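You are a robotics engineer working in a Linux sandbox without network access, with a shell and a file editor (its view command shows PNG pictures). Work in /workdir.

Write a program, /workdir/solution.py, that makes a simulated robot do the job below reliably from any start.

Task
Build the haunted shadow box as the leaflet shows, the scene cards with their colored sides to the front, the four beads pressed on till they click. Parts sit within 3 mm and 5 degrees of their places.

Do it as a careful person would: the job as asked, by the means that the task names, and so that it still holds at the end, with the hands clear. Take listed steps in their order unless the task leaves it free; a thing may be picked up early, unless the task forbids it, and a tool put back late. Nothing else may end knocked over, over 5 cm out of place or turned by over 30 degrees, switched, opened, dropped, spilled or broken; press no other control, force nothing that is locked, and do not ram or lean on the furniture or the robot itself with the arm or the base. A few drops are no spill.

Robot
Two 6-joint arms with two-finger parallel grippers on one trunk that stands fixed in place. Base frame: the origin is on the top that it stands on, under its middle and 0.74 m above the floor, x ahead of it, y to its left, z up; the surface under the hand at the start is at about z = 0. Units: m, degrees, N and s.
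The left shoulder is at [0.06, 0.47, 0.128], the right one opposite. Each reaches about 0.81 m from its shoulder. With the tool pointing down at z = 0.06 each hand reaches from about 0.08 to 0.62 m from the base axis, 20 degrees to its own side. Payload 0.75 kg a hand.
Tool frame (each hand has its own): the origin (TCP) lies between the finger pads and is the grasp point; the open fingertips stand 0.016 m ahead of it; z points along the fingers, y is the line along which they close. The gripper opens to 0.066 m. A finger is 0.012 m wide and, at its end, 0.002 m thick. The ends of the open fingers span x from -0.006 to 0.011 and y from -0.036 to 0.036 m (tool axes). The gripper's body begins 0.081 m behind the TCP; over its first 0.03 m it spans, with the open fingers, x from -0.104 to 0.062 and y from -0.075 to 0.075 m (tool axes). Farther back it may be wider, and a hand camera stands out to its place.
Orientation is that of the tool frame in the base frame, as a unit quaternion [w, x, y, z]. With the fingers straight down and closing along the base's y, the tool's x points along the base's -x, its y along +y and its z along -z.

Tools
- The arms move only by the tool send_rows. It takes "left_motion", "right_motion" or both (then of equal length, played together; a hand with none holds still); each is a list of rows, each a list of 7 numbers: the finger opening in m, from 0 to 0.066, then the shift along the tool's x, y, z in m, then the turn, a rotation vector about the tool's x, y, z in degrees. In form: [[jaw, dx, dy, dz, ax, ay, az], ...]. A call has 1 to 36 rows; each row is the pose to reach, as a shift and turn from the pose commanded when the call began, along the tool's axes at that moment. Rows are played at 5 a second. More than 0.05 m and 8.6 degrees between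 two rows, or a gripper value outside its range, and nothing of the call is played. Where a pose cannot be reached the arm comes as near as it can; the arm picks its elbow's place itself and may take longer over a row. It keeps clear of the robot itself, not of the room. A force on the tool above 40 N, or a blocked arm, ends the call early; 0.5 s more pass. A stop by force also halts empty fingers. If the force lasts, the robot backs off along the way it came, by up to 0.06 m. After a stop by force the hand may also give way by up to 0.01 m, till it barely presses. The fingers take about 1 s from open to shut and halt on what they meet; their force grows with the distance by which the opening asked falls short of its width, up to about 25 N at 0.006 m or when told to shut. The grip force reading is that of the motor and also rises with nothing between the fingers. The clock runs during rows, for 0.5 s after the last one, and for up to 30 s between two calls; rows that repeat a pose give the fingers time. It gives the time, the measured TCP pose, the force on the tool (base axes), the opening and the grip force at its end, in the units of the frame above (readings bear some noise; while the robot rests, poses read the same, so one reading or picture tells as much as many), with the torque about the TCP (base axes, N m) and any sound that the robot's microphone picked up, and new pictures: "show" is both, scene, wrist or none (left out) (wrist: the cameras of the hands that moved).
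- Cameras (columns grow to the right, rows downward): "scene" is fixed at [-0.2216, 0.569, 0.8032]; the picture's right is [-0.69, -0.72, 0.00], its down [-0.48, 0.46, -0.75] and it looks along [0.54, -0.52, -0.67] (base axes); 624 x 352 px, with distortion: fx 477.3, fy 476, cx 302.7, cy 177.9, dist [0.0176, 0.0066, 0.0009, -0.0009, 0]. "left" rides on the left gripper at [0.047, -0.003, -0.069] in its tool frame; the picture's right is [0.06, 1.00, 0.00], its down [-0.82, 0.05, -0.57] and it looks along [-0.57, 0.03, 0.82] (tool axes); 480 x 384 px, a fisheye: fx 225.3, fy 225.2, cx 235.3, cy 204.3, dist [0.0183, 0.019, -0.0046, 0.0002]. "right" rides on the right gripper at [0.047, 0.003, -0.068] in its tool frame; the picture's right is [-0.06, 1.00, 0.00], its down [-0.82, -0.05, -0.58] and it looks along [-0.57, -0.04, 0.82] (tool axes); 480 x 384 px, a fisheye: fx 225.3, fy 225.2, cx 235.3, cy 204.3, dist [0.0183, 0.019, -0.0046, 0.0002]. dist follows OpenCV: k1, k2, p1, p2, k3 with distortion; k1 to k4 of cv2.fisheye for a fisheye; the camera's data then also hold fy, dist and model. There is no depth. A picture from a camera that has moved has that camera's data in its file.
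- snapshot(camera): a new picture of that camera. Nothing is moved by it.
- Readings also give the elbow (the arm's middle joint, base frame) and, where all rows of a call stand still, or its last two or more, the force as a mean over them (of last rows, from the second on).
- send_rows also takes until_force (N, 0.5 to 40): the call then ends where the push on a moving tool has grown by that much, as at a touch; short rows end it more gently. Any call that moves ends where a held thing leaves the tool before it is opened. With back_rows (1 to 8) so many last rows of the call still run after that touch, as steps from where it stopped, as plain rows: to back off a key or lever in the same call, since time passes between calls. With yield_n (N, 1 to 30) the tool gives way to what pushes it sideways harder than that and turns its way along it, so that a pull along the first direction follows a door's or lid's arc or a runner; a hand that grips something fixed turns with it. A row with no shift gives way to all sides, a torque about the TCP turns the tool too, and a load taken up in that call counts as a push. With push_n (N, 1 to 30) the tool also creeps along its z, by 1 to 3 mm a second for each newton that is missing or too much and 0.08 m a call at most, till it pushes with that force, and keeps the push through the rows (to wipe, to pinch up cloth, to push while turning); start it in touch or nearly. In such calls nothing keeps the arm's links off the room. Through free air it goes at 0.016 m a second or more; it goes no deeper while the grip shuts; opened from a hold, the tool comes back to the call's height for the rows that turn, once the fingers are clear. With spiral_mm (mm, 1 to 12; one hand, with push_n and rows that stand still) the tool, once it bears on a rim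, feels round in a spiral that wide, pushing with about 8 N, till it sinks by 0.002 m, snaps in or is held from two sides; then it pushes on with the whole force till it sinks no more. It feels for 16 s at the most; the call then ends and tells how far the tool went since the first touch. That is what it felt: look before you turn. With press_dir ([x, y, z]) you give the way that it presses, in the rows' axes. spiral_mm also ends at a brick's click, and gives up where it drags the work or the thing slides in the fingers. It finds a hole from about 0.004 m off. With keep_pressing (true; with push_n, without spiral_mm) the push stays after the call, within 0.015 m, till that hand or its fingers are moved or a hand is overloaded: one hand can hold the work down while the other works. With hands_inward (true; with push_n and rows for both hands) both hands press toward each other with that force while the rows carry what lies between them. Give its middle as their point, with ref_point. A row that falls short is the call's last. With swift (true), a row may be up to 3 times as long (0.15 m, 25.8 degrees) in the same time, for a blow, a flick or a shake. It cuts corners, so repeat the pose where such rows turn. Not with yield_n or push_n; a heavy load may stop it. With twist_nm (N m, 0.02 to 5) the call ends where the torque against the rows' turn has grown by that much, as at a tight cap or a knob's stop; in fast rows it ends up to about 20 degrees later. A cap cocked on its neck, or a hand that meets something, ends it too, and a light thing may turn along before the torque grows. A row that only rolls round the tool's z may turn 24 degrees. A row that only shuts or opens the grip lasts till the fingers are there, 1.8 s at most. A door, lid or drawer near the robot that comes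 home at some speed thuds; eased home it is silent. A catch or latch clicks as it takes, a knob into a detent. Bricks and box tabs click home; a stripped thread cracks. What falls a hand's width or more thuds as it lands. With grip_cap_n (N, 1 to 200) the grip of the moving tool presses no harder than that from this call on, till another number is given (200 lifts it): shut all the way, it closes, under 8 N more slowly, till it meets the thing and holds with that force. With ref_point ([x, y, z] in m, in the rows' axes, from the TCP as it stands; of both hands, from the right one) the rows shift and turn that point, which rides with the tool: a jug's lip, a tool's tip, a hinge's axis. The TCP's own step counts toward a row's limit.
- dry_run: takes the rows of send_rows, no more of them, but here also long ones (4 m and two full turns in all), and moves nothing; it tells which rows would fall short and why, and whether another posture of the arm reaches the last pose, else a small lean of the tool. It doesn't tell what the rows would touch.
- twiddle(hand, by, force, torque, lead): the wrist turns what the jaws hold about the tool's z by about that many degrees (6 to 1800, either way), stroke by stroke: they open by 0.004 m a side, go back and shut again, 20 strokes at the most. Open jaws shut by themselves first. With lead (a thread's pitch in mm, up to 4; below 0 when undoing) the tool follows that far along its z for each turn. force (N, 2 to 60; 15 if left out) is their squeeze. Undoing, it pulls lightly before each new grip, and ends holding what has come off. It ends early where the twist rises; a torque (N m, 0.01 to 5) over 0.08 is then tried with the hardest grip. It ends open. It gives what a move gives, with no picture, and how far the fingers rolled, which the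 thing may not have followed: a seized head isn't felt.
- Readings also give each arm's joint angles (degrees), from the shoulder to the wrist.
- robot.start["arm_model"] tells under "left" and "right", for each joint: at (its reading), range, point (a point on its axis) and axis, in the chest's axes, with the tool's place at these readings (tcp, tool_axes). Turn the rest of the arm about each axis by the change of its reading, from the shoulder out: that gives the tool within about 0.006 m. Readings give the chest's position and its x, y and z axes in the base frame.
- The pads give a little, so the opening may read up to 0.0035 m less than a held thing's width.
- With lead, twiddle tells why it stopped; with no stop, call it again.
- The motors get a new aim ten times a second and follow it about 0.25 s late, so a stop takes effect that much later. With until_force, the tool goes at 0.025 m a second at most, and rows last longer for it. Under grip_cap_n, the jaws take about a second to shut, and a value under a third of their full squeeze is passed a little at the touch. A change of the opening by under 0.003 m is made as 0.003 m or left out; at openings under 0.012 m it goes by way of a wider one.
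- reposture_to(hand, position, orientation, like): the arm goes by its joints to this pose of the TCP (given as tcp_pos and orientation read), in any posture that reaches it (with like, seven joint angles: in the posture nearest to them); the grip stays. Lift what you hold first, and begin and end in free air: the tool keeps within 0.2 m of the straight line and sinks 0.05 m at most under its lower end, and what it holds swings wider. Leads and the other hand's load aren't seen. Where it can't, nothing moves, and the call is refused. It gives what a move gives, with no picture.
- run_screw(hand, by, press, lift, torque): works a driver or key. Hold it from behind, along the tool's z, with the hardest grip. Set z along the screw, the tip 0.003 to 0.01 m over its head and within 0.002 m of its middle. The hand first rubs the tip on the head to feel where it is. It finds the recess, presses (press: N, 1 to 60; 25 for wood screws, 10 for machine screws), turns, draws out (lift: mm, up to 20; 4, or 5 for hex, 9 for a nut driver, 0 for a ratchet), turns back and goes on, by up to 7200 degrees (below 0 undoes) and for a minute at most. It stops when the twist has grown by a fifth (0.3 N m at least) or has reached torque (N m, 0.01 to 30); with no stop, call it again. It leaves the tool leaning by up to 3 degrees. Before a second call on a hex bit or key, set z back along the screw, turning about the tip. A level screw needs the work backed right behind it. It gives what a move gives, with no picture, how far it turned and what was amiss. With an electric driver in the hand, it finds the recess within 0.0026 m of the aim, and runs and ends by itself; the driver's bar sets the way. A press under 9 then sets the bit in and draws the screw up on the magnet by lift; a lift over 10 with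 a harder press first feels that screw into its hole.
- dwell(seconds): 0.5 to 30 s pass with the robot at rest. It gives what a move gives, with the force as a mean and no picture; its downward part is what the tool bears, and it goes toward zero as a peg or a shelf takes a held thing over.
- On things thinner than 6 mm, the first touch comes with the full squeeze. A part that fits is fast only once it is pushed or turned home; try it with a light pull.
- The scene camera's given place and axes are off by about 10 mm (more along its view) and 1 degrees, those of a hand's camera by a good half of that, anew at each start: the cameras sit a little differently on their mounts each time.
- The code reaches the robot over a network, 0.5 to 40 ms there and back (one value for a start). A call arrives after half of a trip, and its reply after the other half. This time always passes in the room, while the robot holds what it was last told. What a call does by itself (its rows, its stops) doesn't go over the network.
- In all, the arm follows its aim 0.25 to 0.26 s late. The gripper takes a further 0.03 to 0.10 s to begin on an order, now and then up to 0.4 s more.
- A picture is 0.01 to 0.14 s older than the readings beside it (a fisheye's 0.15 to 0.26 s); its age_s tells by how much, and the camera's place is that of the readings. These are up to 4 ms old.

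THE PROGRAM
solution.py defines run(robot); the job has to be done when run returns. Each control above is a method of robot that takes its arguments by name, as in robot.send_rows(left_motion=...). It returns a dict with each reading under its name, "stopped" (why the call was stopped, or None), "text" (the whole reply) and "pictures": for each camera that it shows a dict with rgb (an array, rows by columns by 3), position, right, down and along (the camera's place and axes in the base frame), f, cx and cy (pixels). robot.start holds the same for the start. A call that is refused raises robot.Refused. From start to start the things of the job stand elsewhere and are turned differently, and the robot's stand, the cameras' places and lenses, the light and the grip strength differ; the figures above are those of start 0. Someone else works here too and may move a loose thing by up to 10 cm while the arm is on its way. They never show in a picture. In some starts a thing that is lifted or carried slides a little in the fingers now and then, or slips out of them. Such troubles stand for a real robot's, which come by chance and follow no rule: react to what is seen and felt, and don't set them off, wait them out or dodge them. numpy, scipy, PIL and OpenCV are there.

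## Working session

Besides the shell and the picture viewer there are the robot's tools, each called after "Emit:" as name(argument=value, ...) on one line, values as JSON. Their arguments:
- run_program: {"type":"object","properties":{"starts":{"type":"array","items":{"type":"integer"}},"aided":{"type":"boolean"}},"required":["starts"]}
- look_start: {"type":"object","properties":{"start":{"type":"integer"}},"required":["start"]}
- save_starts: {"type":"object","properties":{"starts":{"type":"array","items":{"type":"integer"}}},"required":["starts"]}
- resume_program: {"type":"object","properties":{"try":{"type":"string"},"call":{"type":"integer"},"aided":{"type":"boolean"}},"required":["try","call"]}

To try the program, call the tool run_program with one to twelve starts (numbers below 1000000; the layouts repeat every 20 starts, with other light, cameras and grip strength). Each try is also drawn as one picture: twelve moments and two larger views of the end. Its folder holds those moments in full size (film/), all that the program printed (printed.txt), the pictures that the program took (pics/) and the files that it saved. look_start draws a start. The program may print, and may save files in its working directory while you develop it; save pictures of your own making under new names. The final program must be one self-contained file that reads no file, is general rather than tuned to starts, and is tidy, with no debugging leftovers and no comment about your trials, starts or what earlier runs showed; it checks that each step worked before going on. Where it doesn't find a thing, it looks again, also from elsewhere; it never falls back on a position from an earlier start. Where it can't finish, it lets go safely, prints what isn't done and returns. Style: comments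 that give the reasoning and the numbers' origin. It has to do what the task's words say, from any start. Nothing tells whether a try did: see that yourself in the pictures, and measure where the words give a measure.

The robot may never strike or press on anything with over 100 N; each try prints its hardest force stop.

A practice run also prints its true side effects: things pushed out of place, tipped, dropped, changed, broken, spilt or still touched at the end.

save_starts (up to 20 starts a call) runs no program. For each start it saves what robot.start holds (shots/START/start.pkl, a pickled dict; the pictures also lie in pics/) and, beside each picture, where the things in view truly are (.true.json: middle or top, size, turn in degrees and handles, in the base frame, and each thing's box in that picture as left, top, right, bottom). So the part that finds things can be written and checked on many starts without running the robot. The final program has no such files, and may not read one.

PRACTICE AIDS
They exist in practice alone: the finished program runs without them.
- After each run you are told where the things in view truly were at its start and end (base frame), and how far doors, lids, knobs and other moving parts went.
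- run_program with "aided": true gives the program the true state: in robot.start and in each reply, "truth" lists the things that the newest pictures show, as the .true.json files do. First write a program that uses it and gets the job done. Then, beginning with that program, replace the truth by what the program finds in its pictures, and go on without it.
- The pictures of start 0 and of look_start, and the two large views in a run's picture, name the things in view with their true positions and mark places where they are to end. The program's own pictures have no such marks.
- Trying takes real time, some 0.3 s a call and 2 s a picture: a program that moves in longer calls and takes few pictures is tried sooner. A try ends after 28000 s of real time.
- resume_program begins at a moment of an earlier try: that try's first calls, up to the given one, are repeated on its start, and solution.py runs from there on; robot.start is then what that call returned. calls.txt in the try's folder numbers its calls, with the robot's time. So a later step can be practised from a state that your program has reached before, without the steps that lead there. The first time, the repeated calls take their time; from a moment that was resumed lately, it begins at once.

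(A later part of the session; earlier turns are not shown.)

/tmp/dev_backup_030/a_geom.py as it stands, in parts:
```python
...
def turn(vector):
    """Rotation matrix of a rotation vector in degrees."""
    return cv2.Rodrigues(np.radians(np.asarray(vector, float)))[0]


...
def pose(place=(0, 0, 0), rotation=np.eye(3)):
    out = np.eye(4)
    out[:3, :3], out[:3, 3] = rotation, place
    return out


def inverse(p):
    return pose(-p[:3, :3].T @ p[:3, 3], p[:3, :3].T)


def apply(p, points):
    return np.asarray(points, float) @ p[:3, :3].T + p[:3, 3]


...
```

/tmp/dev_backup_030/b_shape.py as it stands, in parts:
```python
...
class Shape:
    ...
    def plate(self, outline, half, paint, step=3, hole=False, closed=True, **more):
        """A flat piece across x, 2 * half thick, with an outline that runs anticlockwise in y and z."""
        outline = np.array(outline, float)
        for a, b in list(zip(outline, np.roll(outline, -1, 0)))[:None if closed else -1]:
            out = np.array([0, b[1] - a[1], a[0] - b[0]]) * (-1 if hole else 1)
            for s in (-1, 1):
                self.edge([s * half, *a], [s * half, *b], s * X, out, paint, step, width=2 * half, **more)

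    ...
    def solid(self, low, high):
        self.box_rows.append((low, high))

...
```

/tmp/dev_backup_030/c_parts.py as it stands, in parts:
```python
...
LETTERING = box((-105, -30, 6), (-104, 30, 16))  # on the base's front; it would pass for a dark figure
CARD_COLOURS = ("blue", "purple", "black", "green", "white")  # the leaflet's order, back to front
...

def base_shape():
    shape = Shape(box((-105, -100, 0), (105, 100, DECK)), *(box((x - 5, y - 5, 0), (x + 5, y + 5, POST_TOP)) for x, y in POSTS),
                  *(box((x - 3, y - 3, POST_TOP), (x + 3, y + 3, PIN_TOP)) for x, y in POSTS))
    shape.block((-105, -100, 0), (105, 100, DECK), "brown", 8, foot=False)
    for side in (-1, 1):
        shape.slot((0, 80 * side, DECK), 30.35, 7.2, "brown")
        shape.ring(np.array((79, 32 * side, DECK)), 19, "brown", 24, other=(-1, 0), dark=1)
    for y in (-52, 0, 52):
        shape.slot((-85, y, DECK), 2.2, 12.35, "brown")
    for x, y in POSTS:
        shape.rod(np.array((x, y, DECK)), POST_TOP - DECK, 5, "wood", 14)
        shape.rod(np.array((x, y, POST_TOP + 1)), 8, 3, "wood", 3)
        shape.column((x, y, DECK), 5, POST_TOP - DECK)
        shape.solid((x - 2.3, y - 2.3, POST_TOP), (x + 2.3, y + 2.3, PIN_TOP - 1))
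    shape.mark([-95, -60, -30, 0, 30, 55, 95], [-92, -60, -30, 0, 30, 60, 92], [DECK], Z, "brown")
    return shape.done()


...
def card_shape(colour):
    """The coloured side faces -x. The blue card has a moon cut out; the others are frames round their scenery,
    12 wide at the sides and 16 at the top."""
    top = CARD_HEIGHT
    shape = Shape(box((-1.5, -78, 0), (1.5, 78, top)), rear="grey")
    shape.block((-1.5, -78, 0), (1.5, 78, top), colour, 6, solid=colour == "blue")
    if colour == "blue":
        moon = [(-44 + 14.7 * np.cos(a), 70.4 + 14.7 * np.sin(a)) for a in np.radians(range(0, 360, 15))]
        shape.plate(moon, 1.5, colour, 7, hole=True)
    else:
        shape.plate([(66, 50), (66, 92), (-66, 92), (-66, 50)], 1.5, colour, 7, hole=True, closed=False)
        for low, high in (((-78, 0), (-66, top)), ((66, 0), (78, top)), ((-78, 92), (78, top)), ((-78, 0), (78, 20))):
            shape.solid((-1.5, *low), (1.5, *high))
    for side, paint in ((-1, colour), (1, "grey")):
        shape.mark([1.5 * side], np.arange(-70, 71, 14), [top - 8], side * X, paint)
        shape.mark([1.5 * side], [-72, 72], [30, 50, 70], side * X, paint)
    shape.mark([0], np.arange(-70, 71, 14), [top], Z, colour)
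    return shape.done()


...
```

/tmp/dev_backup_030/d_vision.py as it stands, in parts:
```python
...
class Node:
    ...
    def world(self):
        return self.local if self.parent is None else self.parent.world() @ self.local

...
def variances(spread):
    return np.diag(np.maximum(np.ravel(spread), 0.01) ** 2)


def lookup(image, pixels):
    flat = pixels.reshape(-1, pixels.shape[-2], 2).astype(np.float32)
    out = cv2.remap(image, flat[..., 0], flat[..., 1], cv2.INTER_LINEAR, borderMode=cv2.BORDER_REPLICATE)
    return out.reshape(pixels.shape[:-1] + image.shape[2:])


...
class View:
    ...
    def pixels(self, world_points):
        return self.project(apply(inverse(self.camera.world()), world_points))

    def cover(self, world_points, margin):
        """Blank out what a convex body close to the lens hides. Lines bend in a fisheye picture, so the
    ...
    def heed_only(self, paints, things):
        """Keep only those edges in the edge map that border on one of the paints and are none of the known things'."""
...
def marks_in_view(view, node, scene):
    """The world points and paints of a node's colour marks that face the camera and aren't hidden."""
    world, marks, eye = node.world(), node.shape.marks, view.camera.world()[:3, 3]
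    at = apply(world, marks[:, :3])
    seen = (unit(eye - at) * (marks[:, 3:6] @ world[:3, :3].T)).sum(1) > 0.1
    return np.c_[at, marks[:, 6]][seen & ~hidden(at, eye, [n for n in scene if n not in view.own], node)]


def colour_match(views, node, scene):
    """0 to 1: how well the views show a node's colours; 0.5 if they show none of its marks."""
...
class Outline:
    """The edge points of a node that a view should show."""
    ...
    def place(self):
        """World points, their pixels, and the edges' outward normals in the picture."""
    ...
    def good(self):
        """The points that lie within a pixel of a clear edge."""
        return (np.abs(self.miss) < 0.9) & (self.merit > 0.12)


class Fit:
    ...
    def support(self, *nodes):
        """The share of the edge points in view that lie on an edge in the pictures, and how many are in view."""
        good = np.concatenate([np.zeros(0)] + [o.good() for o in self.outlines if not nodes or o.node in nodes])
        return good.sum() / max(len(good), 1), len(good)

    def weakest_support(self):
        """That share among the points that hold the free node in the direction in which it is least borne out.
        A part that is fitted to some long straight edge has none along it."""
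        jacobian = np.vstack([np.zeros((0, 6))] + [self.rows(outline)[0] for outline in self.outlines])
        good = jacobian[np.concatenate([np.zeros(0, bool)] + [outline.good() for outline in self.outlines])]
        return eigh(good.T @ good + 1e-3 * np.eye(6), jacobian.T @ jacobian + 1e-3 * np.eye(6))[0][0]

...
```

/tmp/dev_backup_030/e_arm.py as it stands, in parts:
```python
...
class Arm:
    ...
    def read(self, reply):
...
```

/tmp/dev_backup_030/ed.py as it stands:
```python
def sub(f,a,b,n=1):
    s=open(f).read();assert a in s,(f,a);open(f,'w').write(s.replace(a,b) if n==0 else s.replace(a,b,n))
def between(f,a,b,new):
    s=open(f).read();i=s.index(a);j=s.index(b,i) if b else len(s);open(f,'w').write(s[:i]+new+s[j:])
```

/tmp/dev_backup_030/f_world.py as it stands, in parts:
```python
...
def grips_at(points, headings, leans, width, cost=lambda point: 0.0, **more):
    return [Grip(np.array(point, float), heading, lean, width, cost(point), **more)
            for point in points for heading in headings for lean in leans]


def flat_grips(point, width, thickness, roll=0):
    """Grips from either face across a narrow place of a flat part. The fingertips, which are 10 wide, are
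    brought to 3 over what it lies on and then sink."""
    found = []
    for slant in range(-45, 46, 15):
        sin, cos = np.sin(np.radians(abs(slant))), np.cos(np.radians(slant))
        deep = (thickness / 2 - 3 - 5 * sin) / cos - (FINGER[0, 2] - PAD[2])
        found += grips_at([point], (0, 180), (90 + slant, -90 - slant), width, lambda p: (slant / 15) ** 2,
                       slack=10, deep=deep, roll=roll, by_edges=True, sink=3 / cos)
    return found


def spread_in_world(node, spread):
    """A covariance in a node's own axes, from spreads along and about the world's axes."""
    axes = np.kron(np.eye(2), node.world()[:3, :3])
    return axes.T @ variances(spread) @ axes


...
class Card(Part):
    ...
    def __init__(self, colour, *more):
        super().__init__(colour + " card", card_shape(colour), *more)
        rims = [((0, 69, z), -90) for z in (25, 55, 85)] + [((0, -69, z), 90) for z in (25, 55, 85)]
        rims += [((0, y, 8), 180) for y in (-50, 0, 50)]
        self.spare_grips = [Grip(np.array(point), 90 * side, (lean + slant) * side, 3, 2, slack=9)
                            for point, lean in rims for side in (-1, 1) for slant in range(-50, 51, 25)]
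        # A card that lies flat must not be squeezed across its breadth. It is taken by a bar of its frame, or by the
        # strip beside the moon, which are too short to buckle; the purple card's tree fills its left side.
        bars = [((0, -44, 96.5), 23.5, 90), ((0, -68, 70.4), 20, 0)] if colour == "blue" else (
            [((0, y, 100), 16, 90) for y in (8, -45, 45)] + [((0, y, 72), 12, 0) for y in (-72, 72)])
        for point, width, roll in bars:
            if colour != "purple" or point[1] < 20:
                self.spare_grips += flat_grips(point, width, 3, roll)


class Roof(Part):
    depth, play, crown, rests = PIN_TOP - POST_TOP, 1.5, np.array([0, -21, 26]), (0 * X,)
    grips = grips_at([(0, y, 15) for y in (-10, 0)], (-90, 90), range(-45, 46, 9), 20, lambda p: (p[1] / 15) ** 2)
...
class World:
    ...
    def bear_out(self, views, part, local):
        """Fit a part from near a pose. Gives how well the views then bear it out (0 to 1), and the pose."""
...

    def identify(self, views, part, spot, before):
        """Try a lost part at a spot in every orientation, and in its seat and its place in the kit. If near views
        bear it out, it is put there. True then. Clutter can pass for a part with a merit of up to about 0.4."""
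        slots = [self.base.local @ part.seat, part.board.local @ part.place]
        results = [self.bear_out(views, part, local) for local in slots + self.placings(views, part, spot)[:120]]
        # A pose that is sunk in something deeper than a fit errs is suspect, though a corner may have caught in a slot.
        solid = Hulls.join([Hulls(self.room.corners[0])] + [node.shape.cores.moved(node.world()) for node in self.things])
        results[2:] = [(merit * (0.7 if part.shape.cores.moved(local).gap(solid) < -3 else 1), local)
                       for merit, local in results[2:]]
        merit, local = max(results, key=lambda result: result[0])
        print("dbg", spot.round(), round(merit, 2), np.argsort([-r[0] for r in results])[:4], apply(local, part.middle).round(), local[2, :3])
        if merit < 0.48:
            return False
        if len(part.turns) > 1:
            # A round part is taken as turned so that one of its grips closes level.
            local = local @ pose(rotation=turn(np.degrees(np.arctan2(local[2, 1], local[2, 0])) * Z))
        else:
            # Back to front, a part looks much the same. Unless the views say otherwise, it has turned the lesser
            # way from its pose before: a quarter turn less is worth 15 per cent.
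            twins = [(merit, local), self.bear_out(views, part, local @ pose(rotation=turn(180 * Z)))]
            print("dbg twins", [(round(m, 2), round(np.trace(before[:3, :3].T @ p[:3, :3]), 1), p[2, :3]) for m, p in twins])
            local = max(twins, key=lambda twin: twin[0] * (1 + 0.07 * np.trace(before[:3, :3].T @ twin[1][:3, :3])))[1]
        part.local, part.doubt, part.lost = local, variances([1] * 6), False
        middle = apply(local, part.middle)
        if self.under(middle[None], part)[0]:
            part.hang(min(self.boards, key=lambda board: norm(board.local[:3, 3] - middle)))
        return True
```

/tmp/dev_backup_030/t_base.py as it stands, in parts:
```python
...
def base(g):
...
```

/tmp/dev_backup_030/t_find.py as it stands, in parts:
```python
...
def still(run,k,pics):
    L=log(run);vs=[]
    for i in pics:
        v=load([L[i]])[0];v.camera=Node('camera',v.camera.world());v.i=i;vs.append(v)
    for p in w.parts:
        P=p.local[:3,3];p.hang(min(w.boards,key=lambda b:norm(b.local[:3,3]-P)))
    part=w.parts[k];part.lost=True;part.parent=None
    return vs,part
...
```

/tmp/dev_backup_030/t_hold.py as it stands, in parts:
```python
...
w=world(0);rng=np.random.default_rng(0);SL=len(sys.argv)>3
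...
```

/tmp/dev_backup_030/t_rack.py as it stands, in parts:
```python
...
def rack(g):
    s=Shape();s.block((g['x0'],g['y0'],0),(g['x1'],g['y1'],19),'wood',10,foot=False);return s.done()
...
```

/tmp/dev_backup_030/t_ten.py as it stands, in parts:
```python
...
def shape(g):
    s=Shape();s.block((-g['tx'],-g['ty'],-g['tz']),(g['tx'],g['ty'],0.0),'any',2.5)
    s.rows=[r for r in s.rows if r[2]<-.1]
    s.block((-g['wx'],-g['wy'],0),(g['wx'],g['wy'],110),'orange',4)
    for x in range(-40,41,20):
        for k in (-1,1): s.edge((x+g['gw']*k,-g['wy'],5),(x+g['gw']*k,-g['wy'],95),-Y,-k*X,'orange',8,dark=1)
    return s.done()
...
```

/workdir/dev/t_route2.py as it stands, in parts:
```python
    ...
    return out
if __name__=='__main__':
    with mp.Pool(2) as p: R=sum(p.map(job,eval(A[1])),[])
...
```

View /workdir/v/a.png

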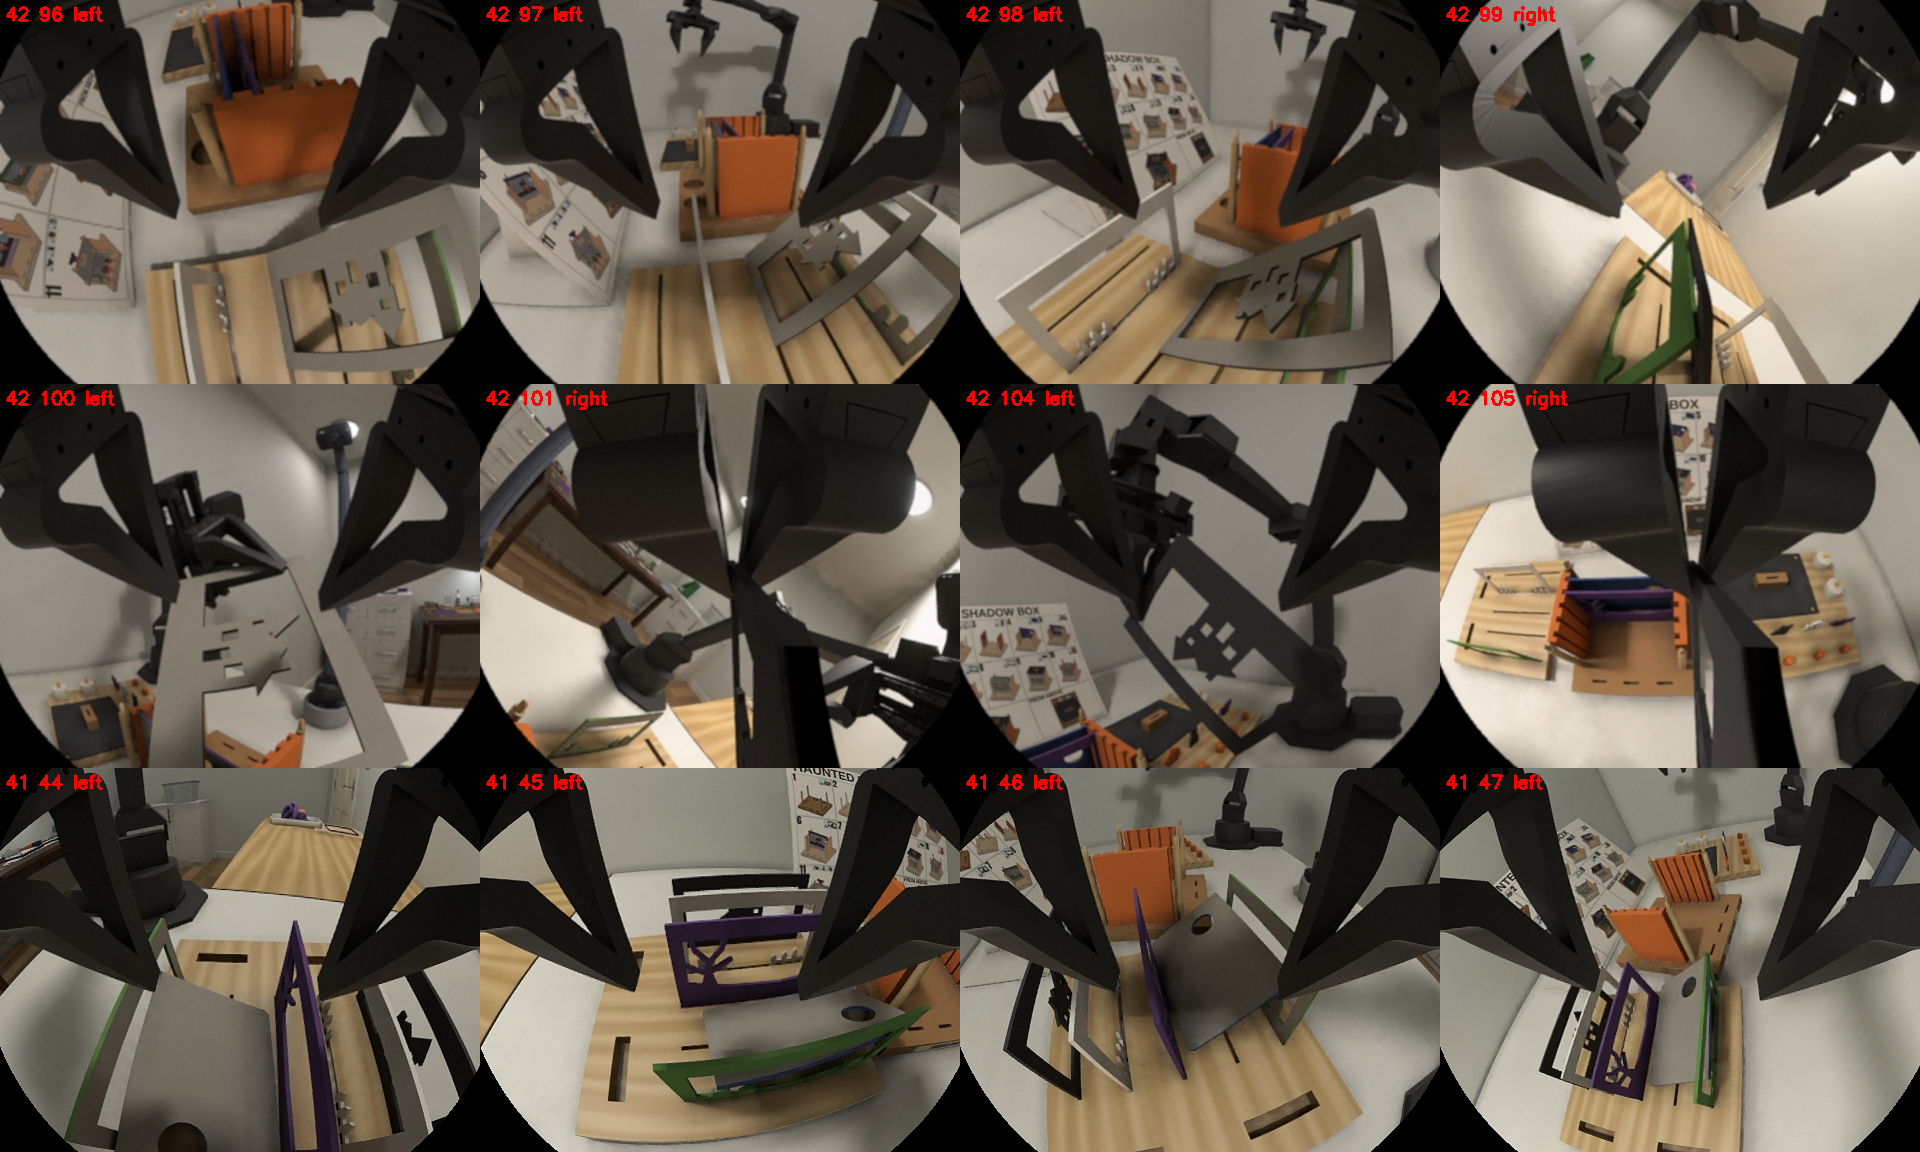

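```bash
cd /workdir/dev; cp c_parts.py /tmp/c_parts_old.py; python3 - <<'E'
from ed import *
sub('c_parts.py','''

def base_shape():''','''
# The lower outline (y, z) of each card's window, from its right side on, as far as it is plain; and up to what
# height the card is whole.
SCENERY = {
    "purple": (36, [(-66, 43.5), (-21.5, 36), (10, 37), (38, 39.5)]),
    "black": (26, [(-66, 26), (-22.7, 26), (-22.7, 67.3), (-27.3, 67.3), (-17.3, 85.3), (-7.3, 67.3)]),
    "green": (17, [(-66, 33.6), (-60, 32), (-60, 44), (-54, 48.7), (-48, 44), (-48, 29.3), (-10.7, 17.6), (15, 17.6)]),
    "white": (20, [(-66, 21), (-26, 21), (-26, 11.3), (22, 11.3)]),
}


def base_shape():''')
between('c_parts.py','''        shape.plate([(66, 50), (66, 92)''','''    for side, paint in ((-1, colour)''','''        ground, scenery = SCENERY[colour]
        shape.plate([(66, 45), (66, 92), (-66, 92)] + scenery, 1.5, colour, 7, hole=True, closed=False)
        for low, high in (((-78, 0), (-66, top)), ((66, 0), (78, top)), ((-78, 92), (78, top)), ((-78, 0), (78, ground))):
            shape.solid((-1.5, *low), (1.5, *high))
''')
between('f_world.py','''            # Back to front, a part looks much the same.''','''        part.local, part.doubt, part.lost = local''','''            # Back to front or upside down, a part may look much the same. Unless the views say otherwise, it has
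            # turned the lesser way from its pose before: a quarter turn less is worth 15 per cent.
            flips = [pose(part.middle, turn(180 * axis)) @ pose(-part.middle) for axis in (X, Y, Z)]
            twins = [(merit, local)] + [self.bear_out(views, part, local @ flip) for flip in flips]
            print("dbg twins", [(round(float(m), 2), round(float(np.trace(before[:3, :3].T @ p[:3, :3])), 1), p[2, :3]) for m, p in twins])
            local = max(twins, key=lambda twin: twin[0] * (1 + 0.07 * np.trace(before[:3, :3].T @ twin[1][:3, :3])))[1]
''')
E
cat > t_twin.py <<'E'
"""offline: card identification on logged near views"""
import sys,time,re,multiprocessing as mp
A=sys.argv[:];del sys.argv[1:]
from t_find import *
import devv
np.set_printoptions(precision=2)
def cases():
    for run in eval(A[1]):
        T=open(f'../runs/{run}/dbg.txt').read();seen=set()
        for m in re.finditer(r'dbg \[([^\]]*)\] [^\n]*\n(?:  [^\n]*\n)*dbg twins[^\n]*\nSTEP pick (\w+) card \[\d+\] pic (\d+) \[\] \[([^\]]*)\]',T):
            key=(m[2],*np.round(np.array(m[4].split(),float)/15))
            if key not in seen: seen.add(key);yield run,4+CARD_COLOURS.index(m[2]),int(m[3]),np.array(m[1].split(),float)
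def job(c):
    run,k,pic,spot=c;vs,part=still(run,k,range(pic-3,pic));t=time.process_time()
    for v in vs: prep(v,part)
    import io,contextlib;o=io.StringIO()
    with contextlib.redirect_stdout(o): ok=w.identify(vs,part,spot,w.rack.local@part.place)
    ims=[]
    for v in vs:
        im=np.ascontiguousarray(v.raw[:,:,::-1]);im=cv2.resize(np.uint8((im/255.)**.7*255),None,fx=1.3,fy=1.3)
        if ok:
            for p in Outline(v,part,w.things).place()[1]: cv2.circle(im,tuple(np.int32((p+.5)*1.3)),1,(0,255,0) if apply(inverse(part.world()),v.camera.world()[:3,3])[0]<0 else (0,0,255),-1)
        c0=np.clip(np.int32(v.pixels((apply(part.world(),part.middle) if ok else spot)[None])[0]*1.3),160,[464,339]);im=np.ascontiguousarray(im[c0[1]-160:c0[1]+160,c0[0]-160:c0[0]+160][::-1,::-1])
        cv2.putText(im,f'{run[-2:]} {part.name} {v.i}',(5,15),0,.5,(0,255,255),1);ims.append(im)
    return f'{run} {part.name} {pic} t={time.process_time()-t:.0f} '+o.getvalue().replace('array','').replace('  ',' '),np.hstack(ims)
def prep(v,part):
    v.cover(apply(w.base.local,LETTERING),0);v.heed_only([part.shape.paint[0],*part.shape.rear],w.things)
if __name__=='__main__':
    C=list(cases());C=[C[i] for i in eval(A[2])] if len(A)>2 else C
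    with mp.Pool(2) as p: R=p.map(job,C,1)
    for i,r in enumerate(R): print(i,r[0].strip())
    ims=[r[1] for r in R];ims+=[0*ims[0]]*(len(ims)%2)
    cv2.imwrite('/workdir/v/a.png',np.vstack([np.hstack(ims[i:i+2]) for i in range(0,len(ims),2)]))
E
time OMP_NUM_THREADS=1 timeout 560 python3 t_twin.py "['030_start41','030_start42','030_start43','030_start44']"
```

```text
0 030_start41 blue card 47 t=26 dbg [290. 240. 27.] 0.5 [ 21 18 111 27] [279. 176. 49.] [ 0.84 -0.01 0.54]
dbg twins [(0.5, 2.1, ([ 0.84, -0.01, 0.54])), (0.58, -1.0, ([ 0.84, -0.01, -0.53])), (0.19, -0.1, ([-0.84, -0. , -0.54])), (0.34, -1.0, ([-0.84, 0.01, 0.54]))]
1 030_start41 blue card 489 t=26 dbg [362. 112.  8.] 0.39 [81 7 24 9] [283. 181. 68.] [ 0.73 0.12 -0.67]
2 030_start41 green card 520 t=30 dbg [306. 96.  8.] 0.47 [20 15 12 11] [283. 48. 78.] [-0.08 0.03 1. ]
3 030_start41 white card 544 t=30 dbg [242. 80.  8.] 0.4 [49 70 4 12] [276. 159. 23.] [ 1.  -0.02 0.02]
4 030_start41 white card 552 t=28 dbg [258. 104.  8.] 0.45 [15 38 25 3] [276. 159. 23.] [ 1.  0.03 -0.02]
5 030_start42 blue card 58 t=25 dbg [306. 16. 30.] 0.95 [11 7 3 16] [358. -12. 24.] [-1. -0. 0.]
dbg twins [(0.95, 0.5, ([-1., -0., 0.])), (0.7, -0.5, ([-1., -0., -0.])), (0.07, 0.5, ([ 1. , -0. , -0.01])), (0.02, -0.5, ([1. , 0. , 0.01]))]
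6 030_start42 black card 99 t=28 dbg [338. 128. 27.] 0.5 [ 3 106 59 77] [262. 181. 74.] [ 0.72 -0.7 -0.01]
dbg twins [(0.5, 0.7, ([ 0.72, -0.7 , -0.01])), (0.54, 0.7, ([0.72, 0.7 , 0. ])), (0.4, -0.7, ([-0.72, -0.7 , 0.01])), (0.68, -0.7, ([-0.72, 0.7 , -0.01]))]
7 030_start43 blue card 115 t=24 dbg [386. 32. 30.] 0.87 [24 7 5 2] [365. -14. 24.] [-1.  -0.  -0.01]
dbg twins [(0.87, 0.3, ([-1. , -0. , -0.01])), (0.6, -0.3, ([-1., 0., 0.])), (0.23, 0.3, ([ 1., -0., 0.])), (0.02, -0.3, ([ 1., 0., -0.]))]
8 030_start43 blue card 122 t=25 dbg [330. -24. 30.] 0.96 [ 20  8  4 109] [363.  0. 24.] [-1. -0. 0.]
dbg twins [(0.96, 0.4, ([-1., -0., 0.])), (0.75, -0.4, ([-1., 0., -0.])), (0.02, 0.4, ([ 1., -0., -0.])), (0.29, -0.4, ([1., 0., 0.]))]
9 030_start43 purple card 199 t=26 dbg [290. -8. 30.] 0.8 [58 3 54 14] [314. -47. 95.] [-0.4  0.92 0. ]
dbg twins [(0.8, 1.0, ([-0.4 , 0.92, 0. ])), (0.43, 0.8, ([-0.39, -0.92, -0.01])), (0.46, -0.9, ([ 0.4 , 0.92, -0.01])), (0.02, -1.0, ([ 0.4 , -0.92, 0. ]))]
10 030_start43 black card 220 t=28 dbg [202. 112. 27.] 0.51 [21 9 3 7] [184. 121. 69.] [-0.5 -0.87 0. ]
dbg twins [(0.51, 0.2, ([-0.5 , -0.87, 0. ])), (0.61, 0.9, ([-0.5 , 0.87, 0. ])), (0.6, -0.9, ([ 0.5 , -0.87, -0. ])), (0.71, -0.2, ([0.5 , 0.87, 0. ]))]
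11 030_start43 green card 241 t=28 dbg [282. 192. 27.] 0.81 [ 2 8 9 18] [297. 144. 22.] [-1.  -0.03 0. ]
dbg twins [(0.81, 1.0, ([-1. , -0.03, 0. ])), (0.57, -1.0, ([-1. , 0.03, 0.01])), (0.22, 1.0, ([ 1. , -0.03, 0.01])), (0.02, -1.0, ([1. , 0.03, 0. ]))]
12 030_start43 white card 281 t=28 dbg [90. -8. 8.] 0.71 [ 6 24 2 65] [142. -32. 18.] [-0.98 -0.07 -0.19]
dbg twins [(0.71, -0.9, ([-0.98, -0.07, -0.19])), (0.65, 1.4, ([-0.98, 0.07, 0.2 ])), (0.69, -1.0, ([ 0.98, -0.07, 0.2 ])), (0.71, 0.5, ([ 0.98, 0.07, -0.19]))]
13 030_start44 blue card 189 t=24 dbg [522. -56.  8.] 0.55 [ 1 57 28 111] [328. 217. 59.] [-0.06 -0.11 0.99]
dbg twins [(0.55, 3.0, ([-0.06, -0.11, 0.99])), (0.05, -1.0, ([-0.05, 0.12, -0.99])), (0.52, -1.0, ([ 0.06, -0.12, -0.99])), (0.57, -1.0, ([0.06, 0.11, 0.99]))]
14 030_start44 purple card 518 t=28 dbg [202. 32.  8.] 0.71 [11 4 3 8] [236. -4. 16.] [ 0.98 -0.05 -0.18]
dbg twins [(0.71, 0.5, ([ 0.98, -0.05, -0.18])), (0.58, -0.9, ([0.98, 0.05, 0.19])), (0.15, 1.3, ([-0.98, -0.06, 0.19])), (0.17, -0.9, ([-0.98, 0.06, -0.19]))]
15 030_start44 black card 597 t=28 dbg [522. 224.  8.] 0.82 [25 4 2 6] [525. 244. 16.] [-0.99 0.08 -0.15]
dbg twins [(0.82, 0.6, ([-0.99, 0.08, -0.15])), (0.6, -0.9, ([-0.99, -0.08, 0.15])), (0.62, 1.2, ([0.99, 0.08, 0.15])), (0.79, -0.9, ([ 0.99, -0.08, -0.15]))]
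real	3m41.438s
user	7m13.710s
sys	0m1.958s
```

```bash
cd /workdir/dev; grep -n "SCENERY\|flips" c_parts.py f_world.py; ls -la /workdir/v/a.png
```

```text
c_parts.py:24:SCENERY = {
c_parts.py:108:        ground, scenery = SCENERY[colour]
f_world.py:390:            flips = [pose(part.middle, turn(180 * axis)) @ pose(-part.middle) for axis in (X, Y, Z)]
f_world.py:391:            twins = [(merit, local)] + [self.bear_out(views, part, local @ flip) for flip in flips]
-rw-r--r-- 1 agent agent 6245583 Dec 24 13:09 /workdir/v/a.png
```

View /workdir/v/a.png

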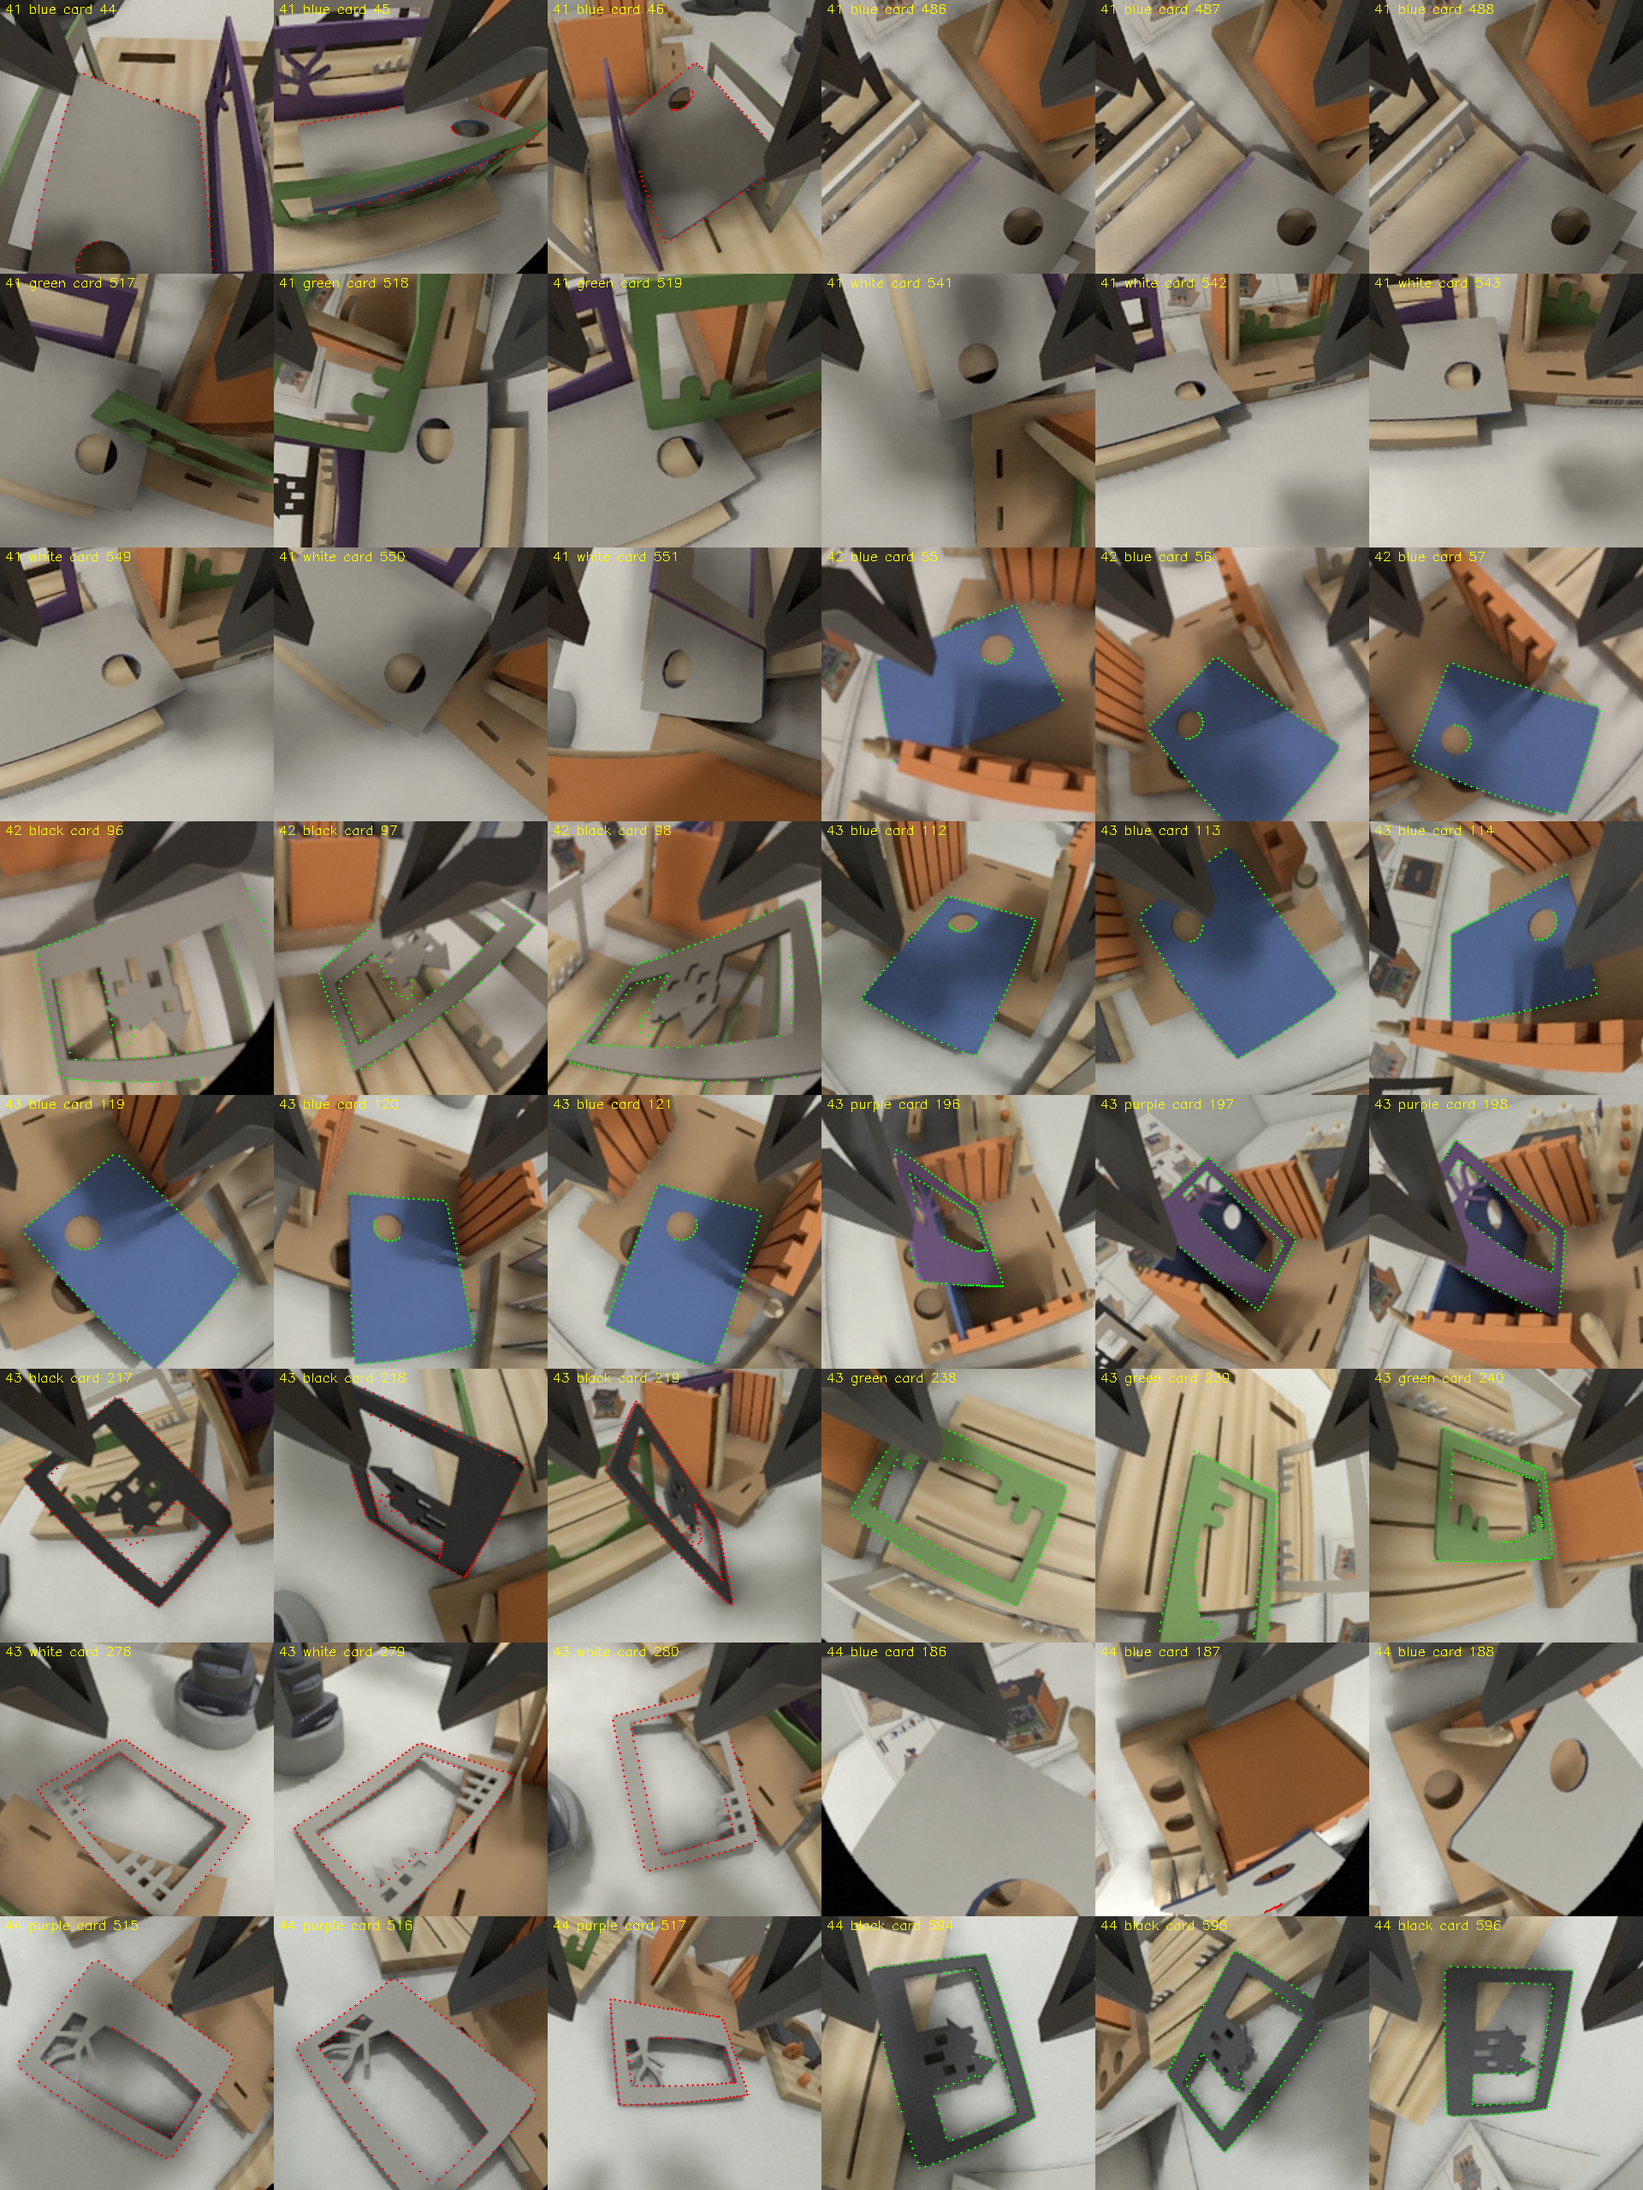

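```bash
cd /workdir/dev; cat > t_twin2.py <<'E'
import sys
from t_twin import *
C=list(cases());out=[]
for i in (0,6,10,12,15,14):
    run,k,pic,spot=C[i];vs,part=still(run,k,range(pic-3,pic));L=log(run)
    for v in vs: prep(v,part)
    P=[p for p in L[pic:] if 'poses' in p][0]['poses'][3+k][1]
    scene=w.things+[part];print(run,part.name)
    part.local=P;doubt=spread_in_world(part,(3,3,3,9,9,8));P=w.bear_out(vs,part,P)[1]
    for f in [np.eye(4)]+[pose(part.middle,turn(180*a))@pose(-part.middle) for a in (X,Y,Z)]:
        part.local=P@f;fit=Fit(vs,[part],[part],variances([1,1,1,1,1,1]),scene).run();s,n=fit.support()
        own=np.concatenate([o.good()[(np.abs(part.shape.at[o.index][:,1])<65)&(part.shape.at[o.index][:,2]>5)&(part.shape.at[o.index][:,2]<90)] for o in fit.outlines])
        lights=[]
        for v in vs:
            m=marks_in_view(v,part,scene)
            if len(m): lights.append((PAINT_NAMES[int(m[0,3])],round(float(np.median(lookup(v.rgb,v.pixels(m[:,:3])[None])[0].mean(1))),2)))
        print('  ',part.local[2,:3],'share %.2f n %d weak %.2f colour %.2f scenery %.2f/%d'%(s,n,fit.weakest_support(),colour_match(vs,part,scene),own.mean(),len(own)),lights)
E
OMP_NUM_THREADS=1 timeout 300 python3 t_twin2.py "['030_start41','030_start42','030_start43','030_start44']"
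```

```text
030_start41 blue card
   [ 0.84 -0.01  0.54] share 0.87 n 190 weak 0.63 colour 0.75 scenery 0.86/21 [('grey', 0.63), ('grey', 0.23), ('grey', 0.38)]
   [ 0.84  0.   -0.54] share 0.74 n 203 weak 0.50 colour 0.91 scenery 0.00/34 [('grey', 0.44), ('grey', 0.41), ('grey', 0.31)]
   [-0.84 -0.01 -0.54] share 0.75 n 197 weak 0.55 colour 0.12 scenery 0.00/28 [('blue', 0.44), ('blue', 0.41), ('blue', 0.31)]
   [-0.84  0.01  0.54] share 0.78 n 190 weak 0.50 colour 0.23 scenery 0.00/21 [('blue', 0.63), ('blue', 0.23), ('blue', 0.38)]
030_start42 black card
   [-0.72  0.7  -0.01] share 0.81 n 334 weak 0.60 colour 0.46 scenery 0.57/51 [('black', 0.69), ('black', 0.42), ('black', 0.45)]
   [-0.72 -0.7   0.01] share 0.62 n 312 weak 0.29 colour 0.52 scenery 0.18/44 [('black', 0.67), ('black', 0.31), ('black', 0.39)]
   [0.72 0.7  0.01] share 0.66 n 328 weak 0.57 colour 0.95 scenery 0.21/57 [('grey', 0.67), ('grey', 0.31), ('grey', 0.39)]
   [ 0.72 -0.7  -0.01] share 0.86 n 319 weak 0.62 colour 0.84 scenery 0.62/40 [('grey', 0.69), ('grey', 0.42), ('grey', 0.45)]
030_start43 black card
   [-0.5   0.87 -0.  ] share 0.68 n 401 weak 0.58 colour 0.89 scenery 0.26/57 [('black', 0.13), ('black', 0.11), ('black', 0.15)]
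   [-0.5  -0.87  0.  ] share 0.87 n 387 weak 0.60 colour 0.94 scenery 0.67/54 [('black', 0.14), ('black', 0.11), ('black', 0.15)]
   [0.5  0.87 0.  ] share 0.86 n 393 weak 0.61 colour 0.77 scenery 0.58/57 [('grey', 0.14), ('grey', 0.11), ('grey', 0.15)]
   [ 0.5  -0.87 -0.  ] share 0.69 n 393 weak 0.53 colour 0.68 scenery 0.31/49 [('grey', 0.13), ('grey', 0.11), ('grey', 0.15)]
030_start43 white card
   [ 0.98  0.07 -0.19] share 0.81 n 383 weak 0.65 colour 0.83 scenery 0.33/30 [('grey', 0.68), ('grey', 0.72), ('grey', 0.65)]
   [ 0.98 -0.07  0.2 ] share 0.78 n 360 weak 0.65 colour 0.88 scenery 0.37/19 [('grey', 0.59), ('grey', 0.7), ('grey', 0.63)]
   [-0.98  0.07  0.2 ] share 0.76 n 360 weak 0.60 colour 0.93 scenery 0.37/19 [('white', 0.59), ('white', 0.7), ('white', 0.63)]
   [-0.98 -0.07 -0.19] share 0.81 n 375 weak 0.65 colour 0.92 scenery 0.43/23 [('white', 0.67), ('white', 0.72), ('white', 0.65)]
030_start44 black card
   [-0.99  0.08 -0.15] share 0.89 n 412 weak 0.77 colour 0.85 scenery 0.70/57 [('black', 0.25), ('black', 0.21), ('black', 0.24)]
   [-0.99 -0.08  0.15] share 0.69 n 407 weak 0.55 colour 0.84 scenery 0.24/54 [('black', 0.19), ('black', 0.26), ('black', 0.23)]
   [0.99 0.08 0.15] share 0.70 n 407 weak 0.57 colour 0.59 scenery 0.22/54 [('grey', 0.19), ('grey', 0.26), ('grey', 0.23)]
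   [ 0.99 -0.08 -0.15] share 0.88 n 410 weak 0.73 colour 0.61 scenery 0.56/55 [('grey', 0.25), ('grey', 0.21), ('grey', 0.24)]
030_start44 purple card
   [ 0.98 -0.05 -0.18] share 0.84 n 382 weak 0.62 colour 0.78 scenery 0.88/34 [('grey', 0.58), ('grey', 0.66), ('grey', 0.61)]
   [0.98 0.05 0.19] share 0.64 n 379 weak 0.53 colour 0.93 scenery 0.12/42 [('grey', 0.63), ('grey', 0.64), ('grey', 0.63)]
   [-0.98 -0.05  0.19] share 0.63 n 386 weak 0.50 colour 0.11 scenery 0.10/42 [('purple', 0.63), ('purple', 0.64), ('purple', 0.63)]
   [-0.98  0.05 -0.19] share 0.78 n 394 weak 0.57 colour 0.11 scenery 0.49/39 [('purple', 0.58), ('purple', 0.66), ('purple', 0.6)]
```

```bash
cd /workdir/dev; grep -n "cores" -B1 -A3 b_shape.py | head -30; python3 - <<'E'
from ed import *
between('f_world.py','''            # Back to front or upside down''','''        part.local, part.doubt, part.lost = local''','''            flips = [pose(part.middle, turn(180 * axis)) @ pose(-part.middle) for axis in (0 * X, X, Y, Z)]
            twins = [self.rate_twin(views, part, local @ flip, before) for flip in flips]
            print("dbg twins", [(round(float(m), 2), p[2, :3]) for m, p in twins])
            local = max(twins, key=lambda twin: twin[0])[1]
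''')
sub('f_world.py','''    def identify(self''','''    def rate_twin(self, views, part, local, before):
        """Back to front or upside down, a part may have the same outline. Rate such a pose by the details and the
        colour, and by how far it has turned from its pose before: a quarter turn less is worth 15 per cent."""
        part.local, scene = local, self.things + [part]
        share = Fit(views, [part], [part], variances([1] * 6), scene).run().support()[0]
        return share ** 3 * colour_match(views, part, scene) * (1 + 0.07 * np.trace(before[:3, :3].T @ local[:3, :3])), part.local

    def identify(self''')
sub('f_world.py','''    return found


def spread_in_world''','''    return found


def spread_in_world''')
sub('f_world.py','''                self.spare_grips += flat_grips(point, width, 3, roll)
''','''                self.spare_grips += flat_grips(point, width, 3, roll)
                # Where it leans, the fingertips can reach right through.
                self.spare_grips += grips_at([point], (0, 180), [*range(45, 136, 15), *range(-135, -44, 15)], width,
                                             lambda p: 2, slack=10, roll=roll, by_edges=True, flat=True)
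''')
E
sed -n 16,32p f_world.py
```

```text
53-    """What a picture can show of a rigid thing: points along its edges, marks on its faces for their
54:    colour, and boxes that stand for it where it hides something else. Those are its cores, and its hulls
55-    enclose it. A flat thing may show another paint from its rear, which faces +x."""
56-
57-    def __init__(self, *hulls, rear=None):
--
134-        self.boxes = np.array(self.box_rows, float).reshape(-1, 2, 3)
135:        self.cores = Hulls([box(*bounds) for bounds in self.boxes])
136-        return self
137-
138-
class Grip:
    """A way to hold a part: the pads meet at a point, along an axis that is turned about z from y; the
    fingers lean about that axis, and may reach deep past the point; and all may be rolled about x. A grip by
    the edges lets the part swivel between the pads. For a part that lies flat, the fingertips sink on from
    there until they touch what it lies on. tool is the tool's pose in the part's frame."""

    def __init__(self, point, heading, lean, width, cost=0.0, slack=14, deep=0, roll=0, by_edges=False, sink=0):
        rotation = turn(roll * X) @ turn(heading * Z) @ turn(-lean * Y) @ DOWN
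        self.tool = pose(point - rotation @ (PAD - deep * Z), rotation)
        self.width, self.jaw, self.sink = width - 2 * TOE_IN * max(deep, 0), min(width + slack, OPEN), sink
        self.cost = cost + (0 if sink else ((lean + 90) % 180 - 90) / 40) ** 2
        self.swivel = np.array([0, 0.3, 0, 3, 1, 1]) * by_edges


def grips_at(points, headings, leans, width, cost=lambda point: 0.0, **more):
    return [Grip(np.array(point, float), heading, lean, width, cost(point), **more)
            for point in points for heading in headings for lean in leans]
```

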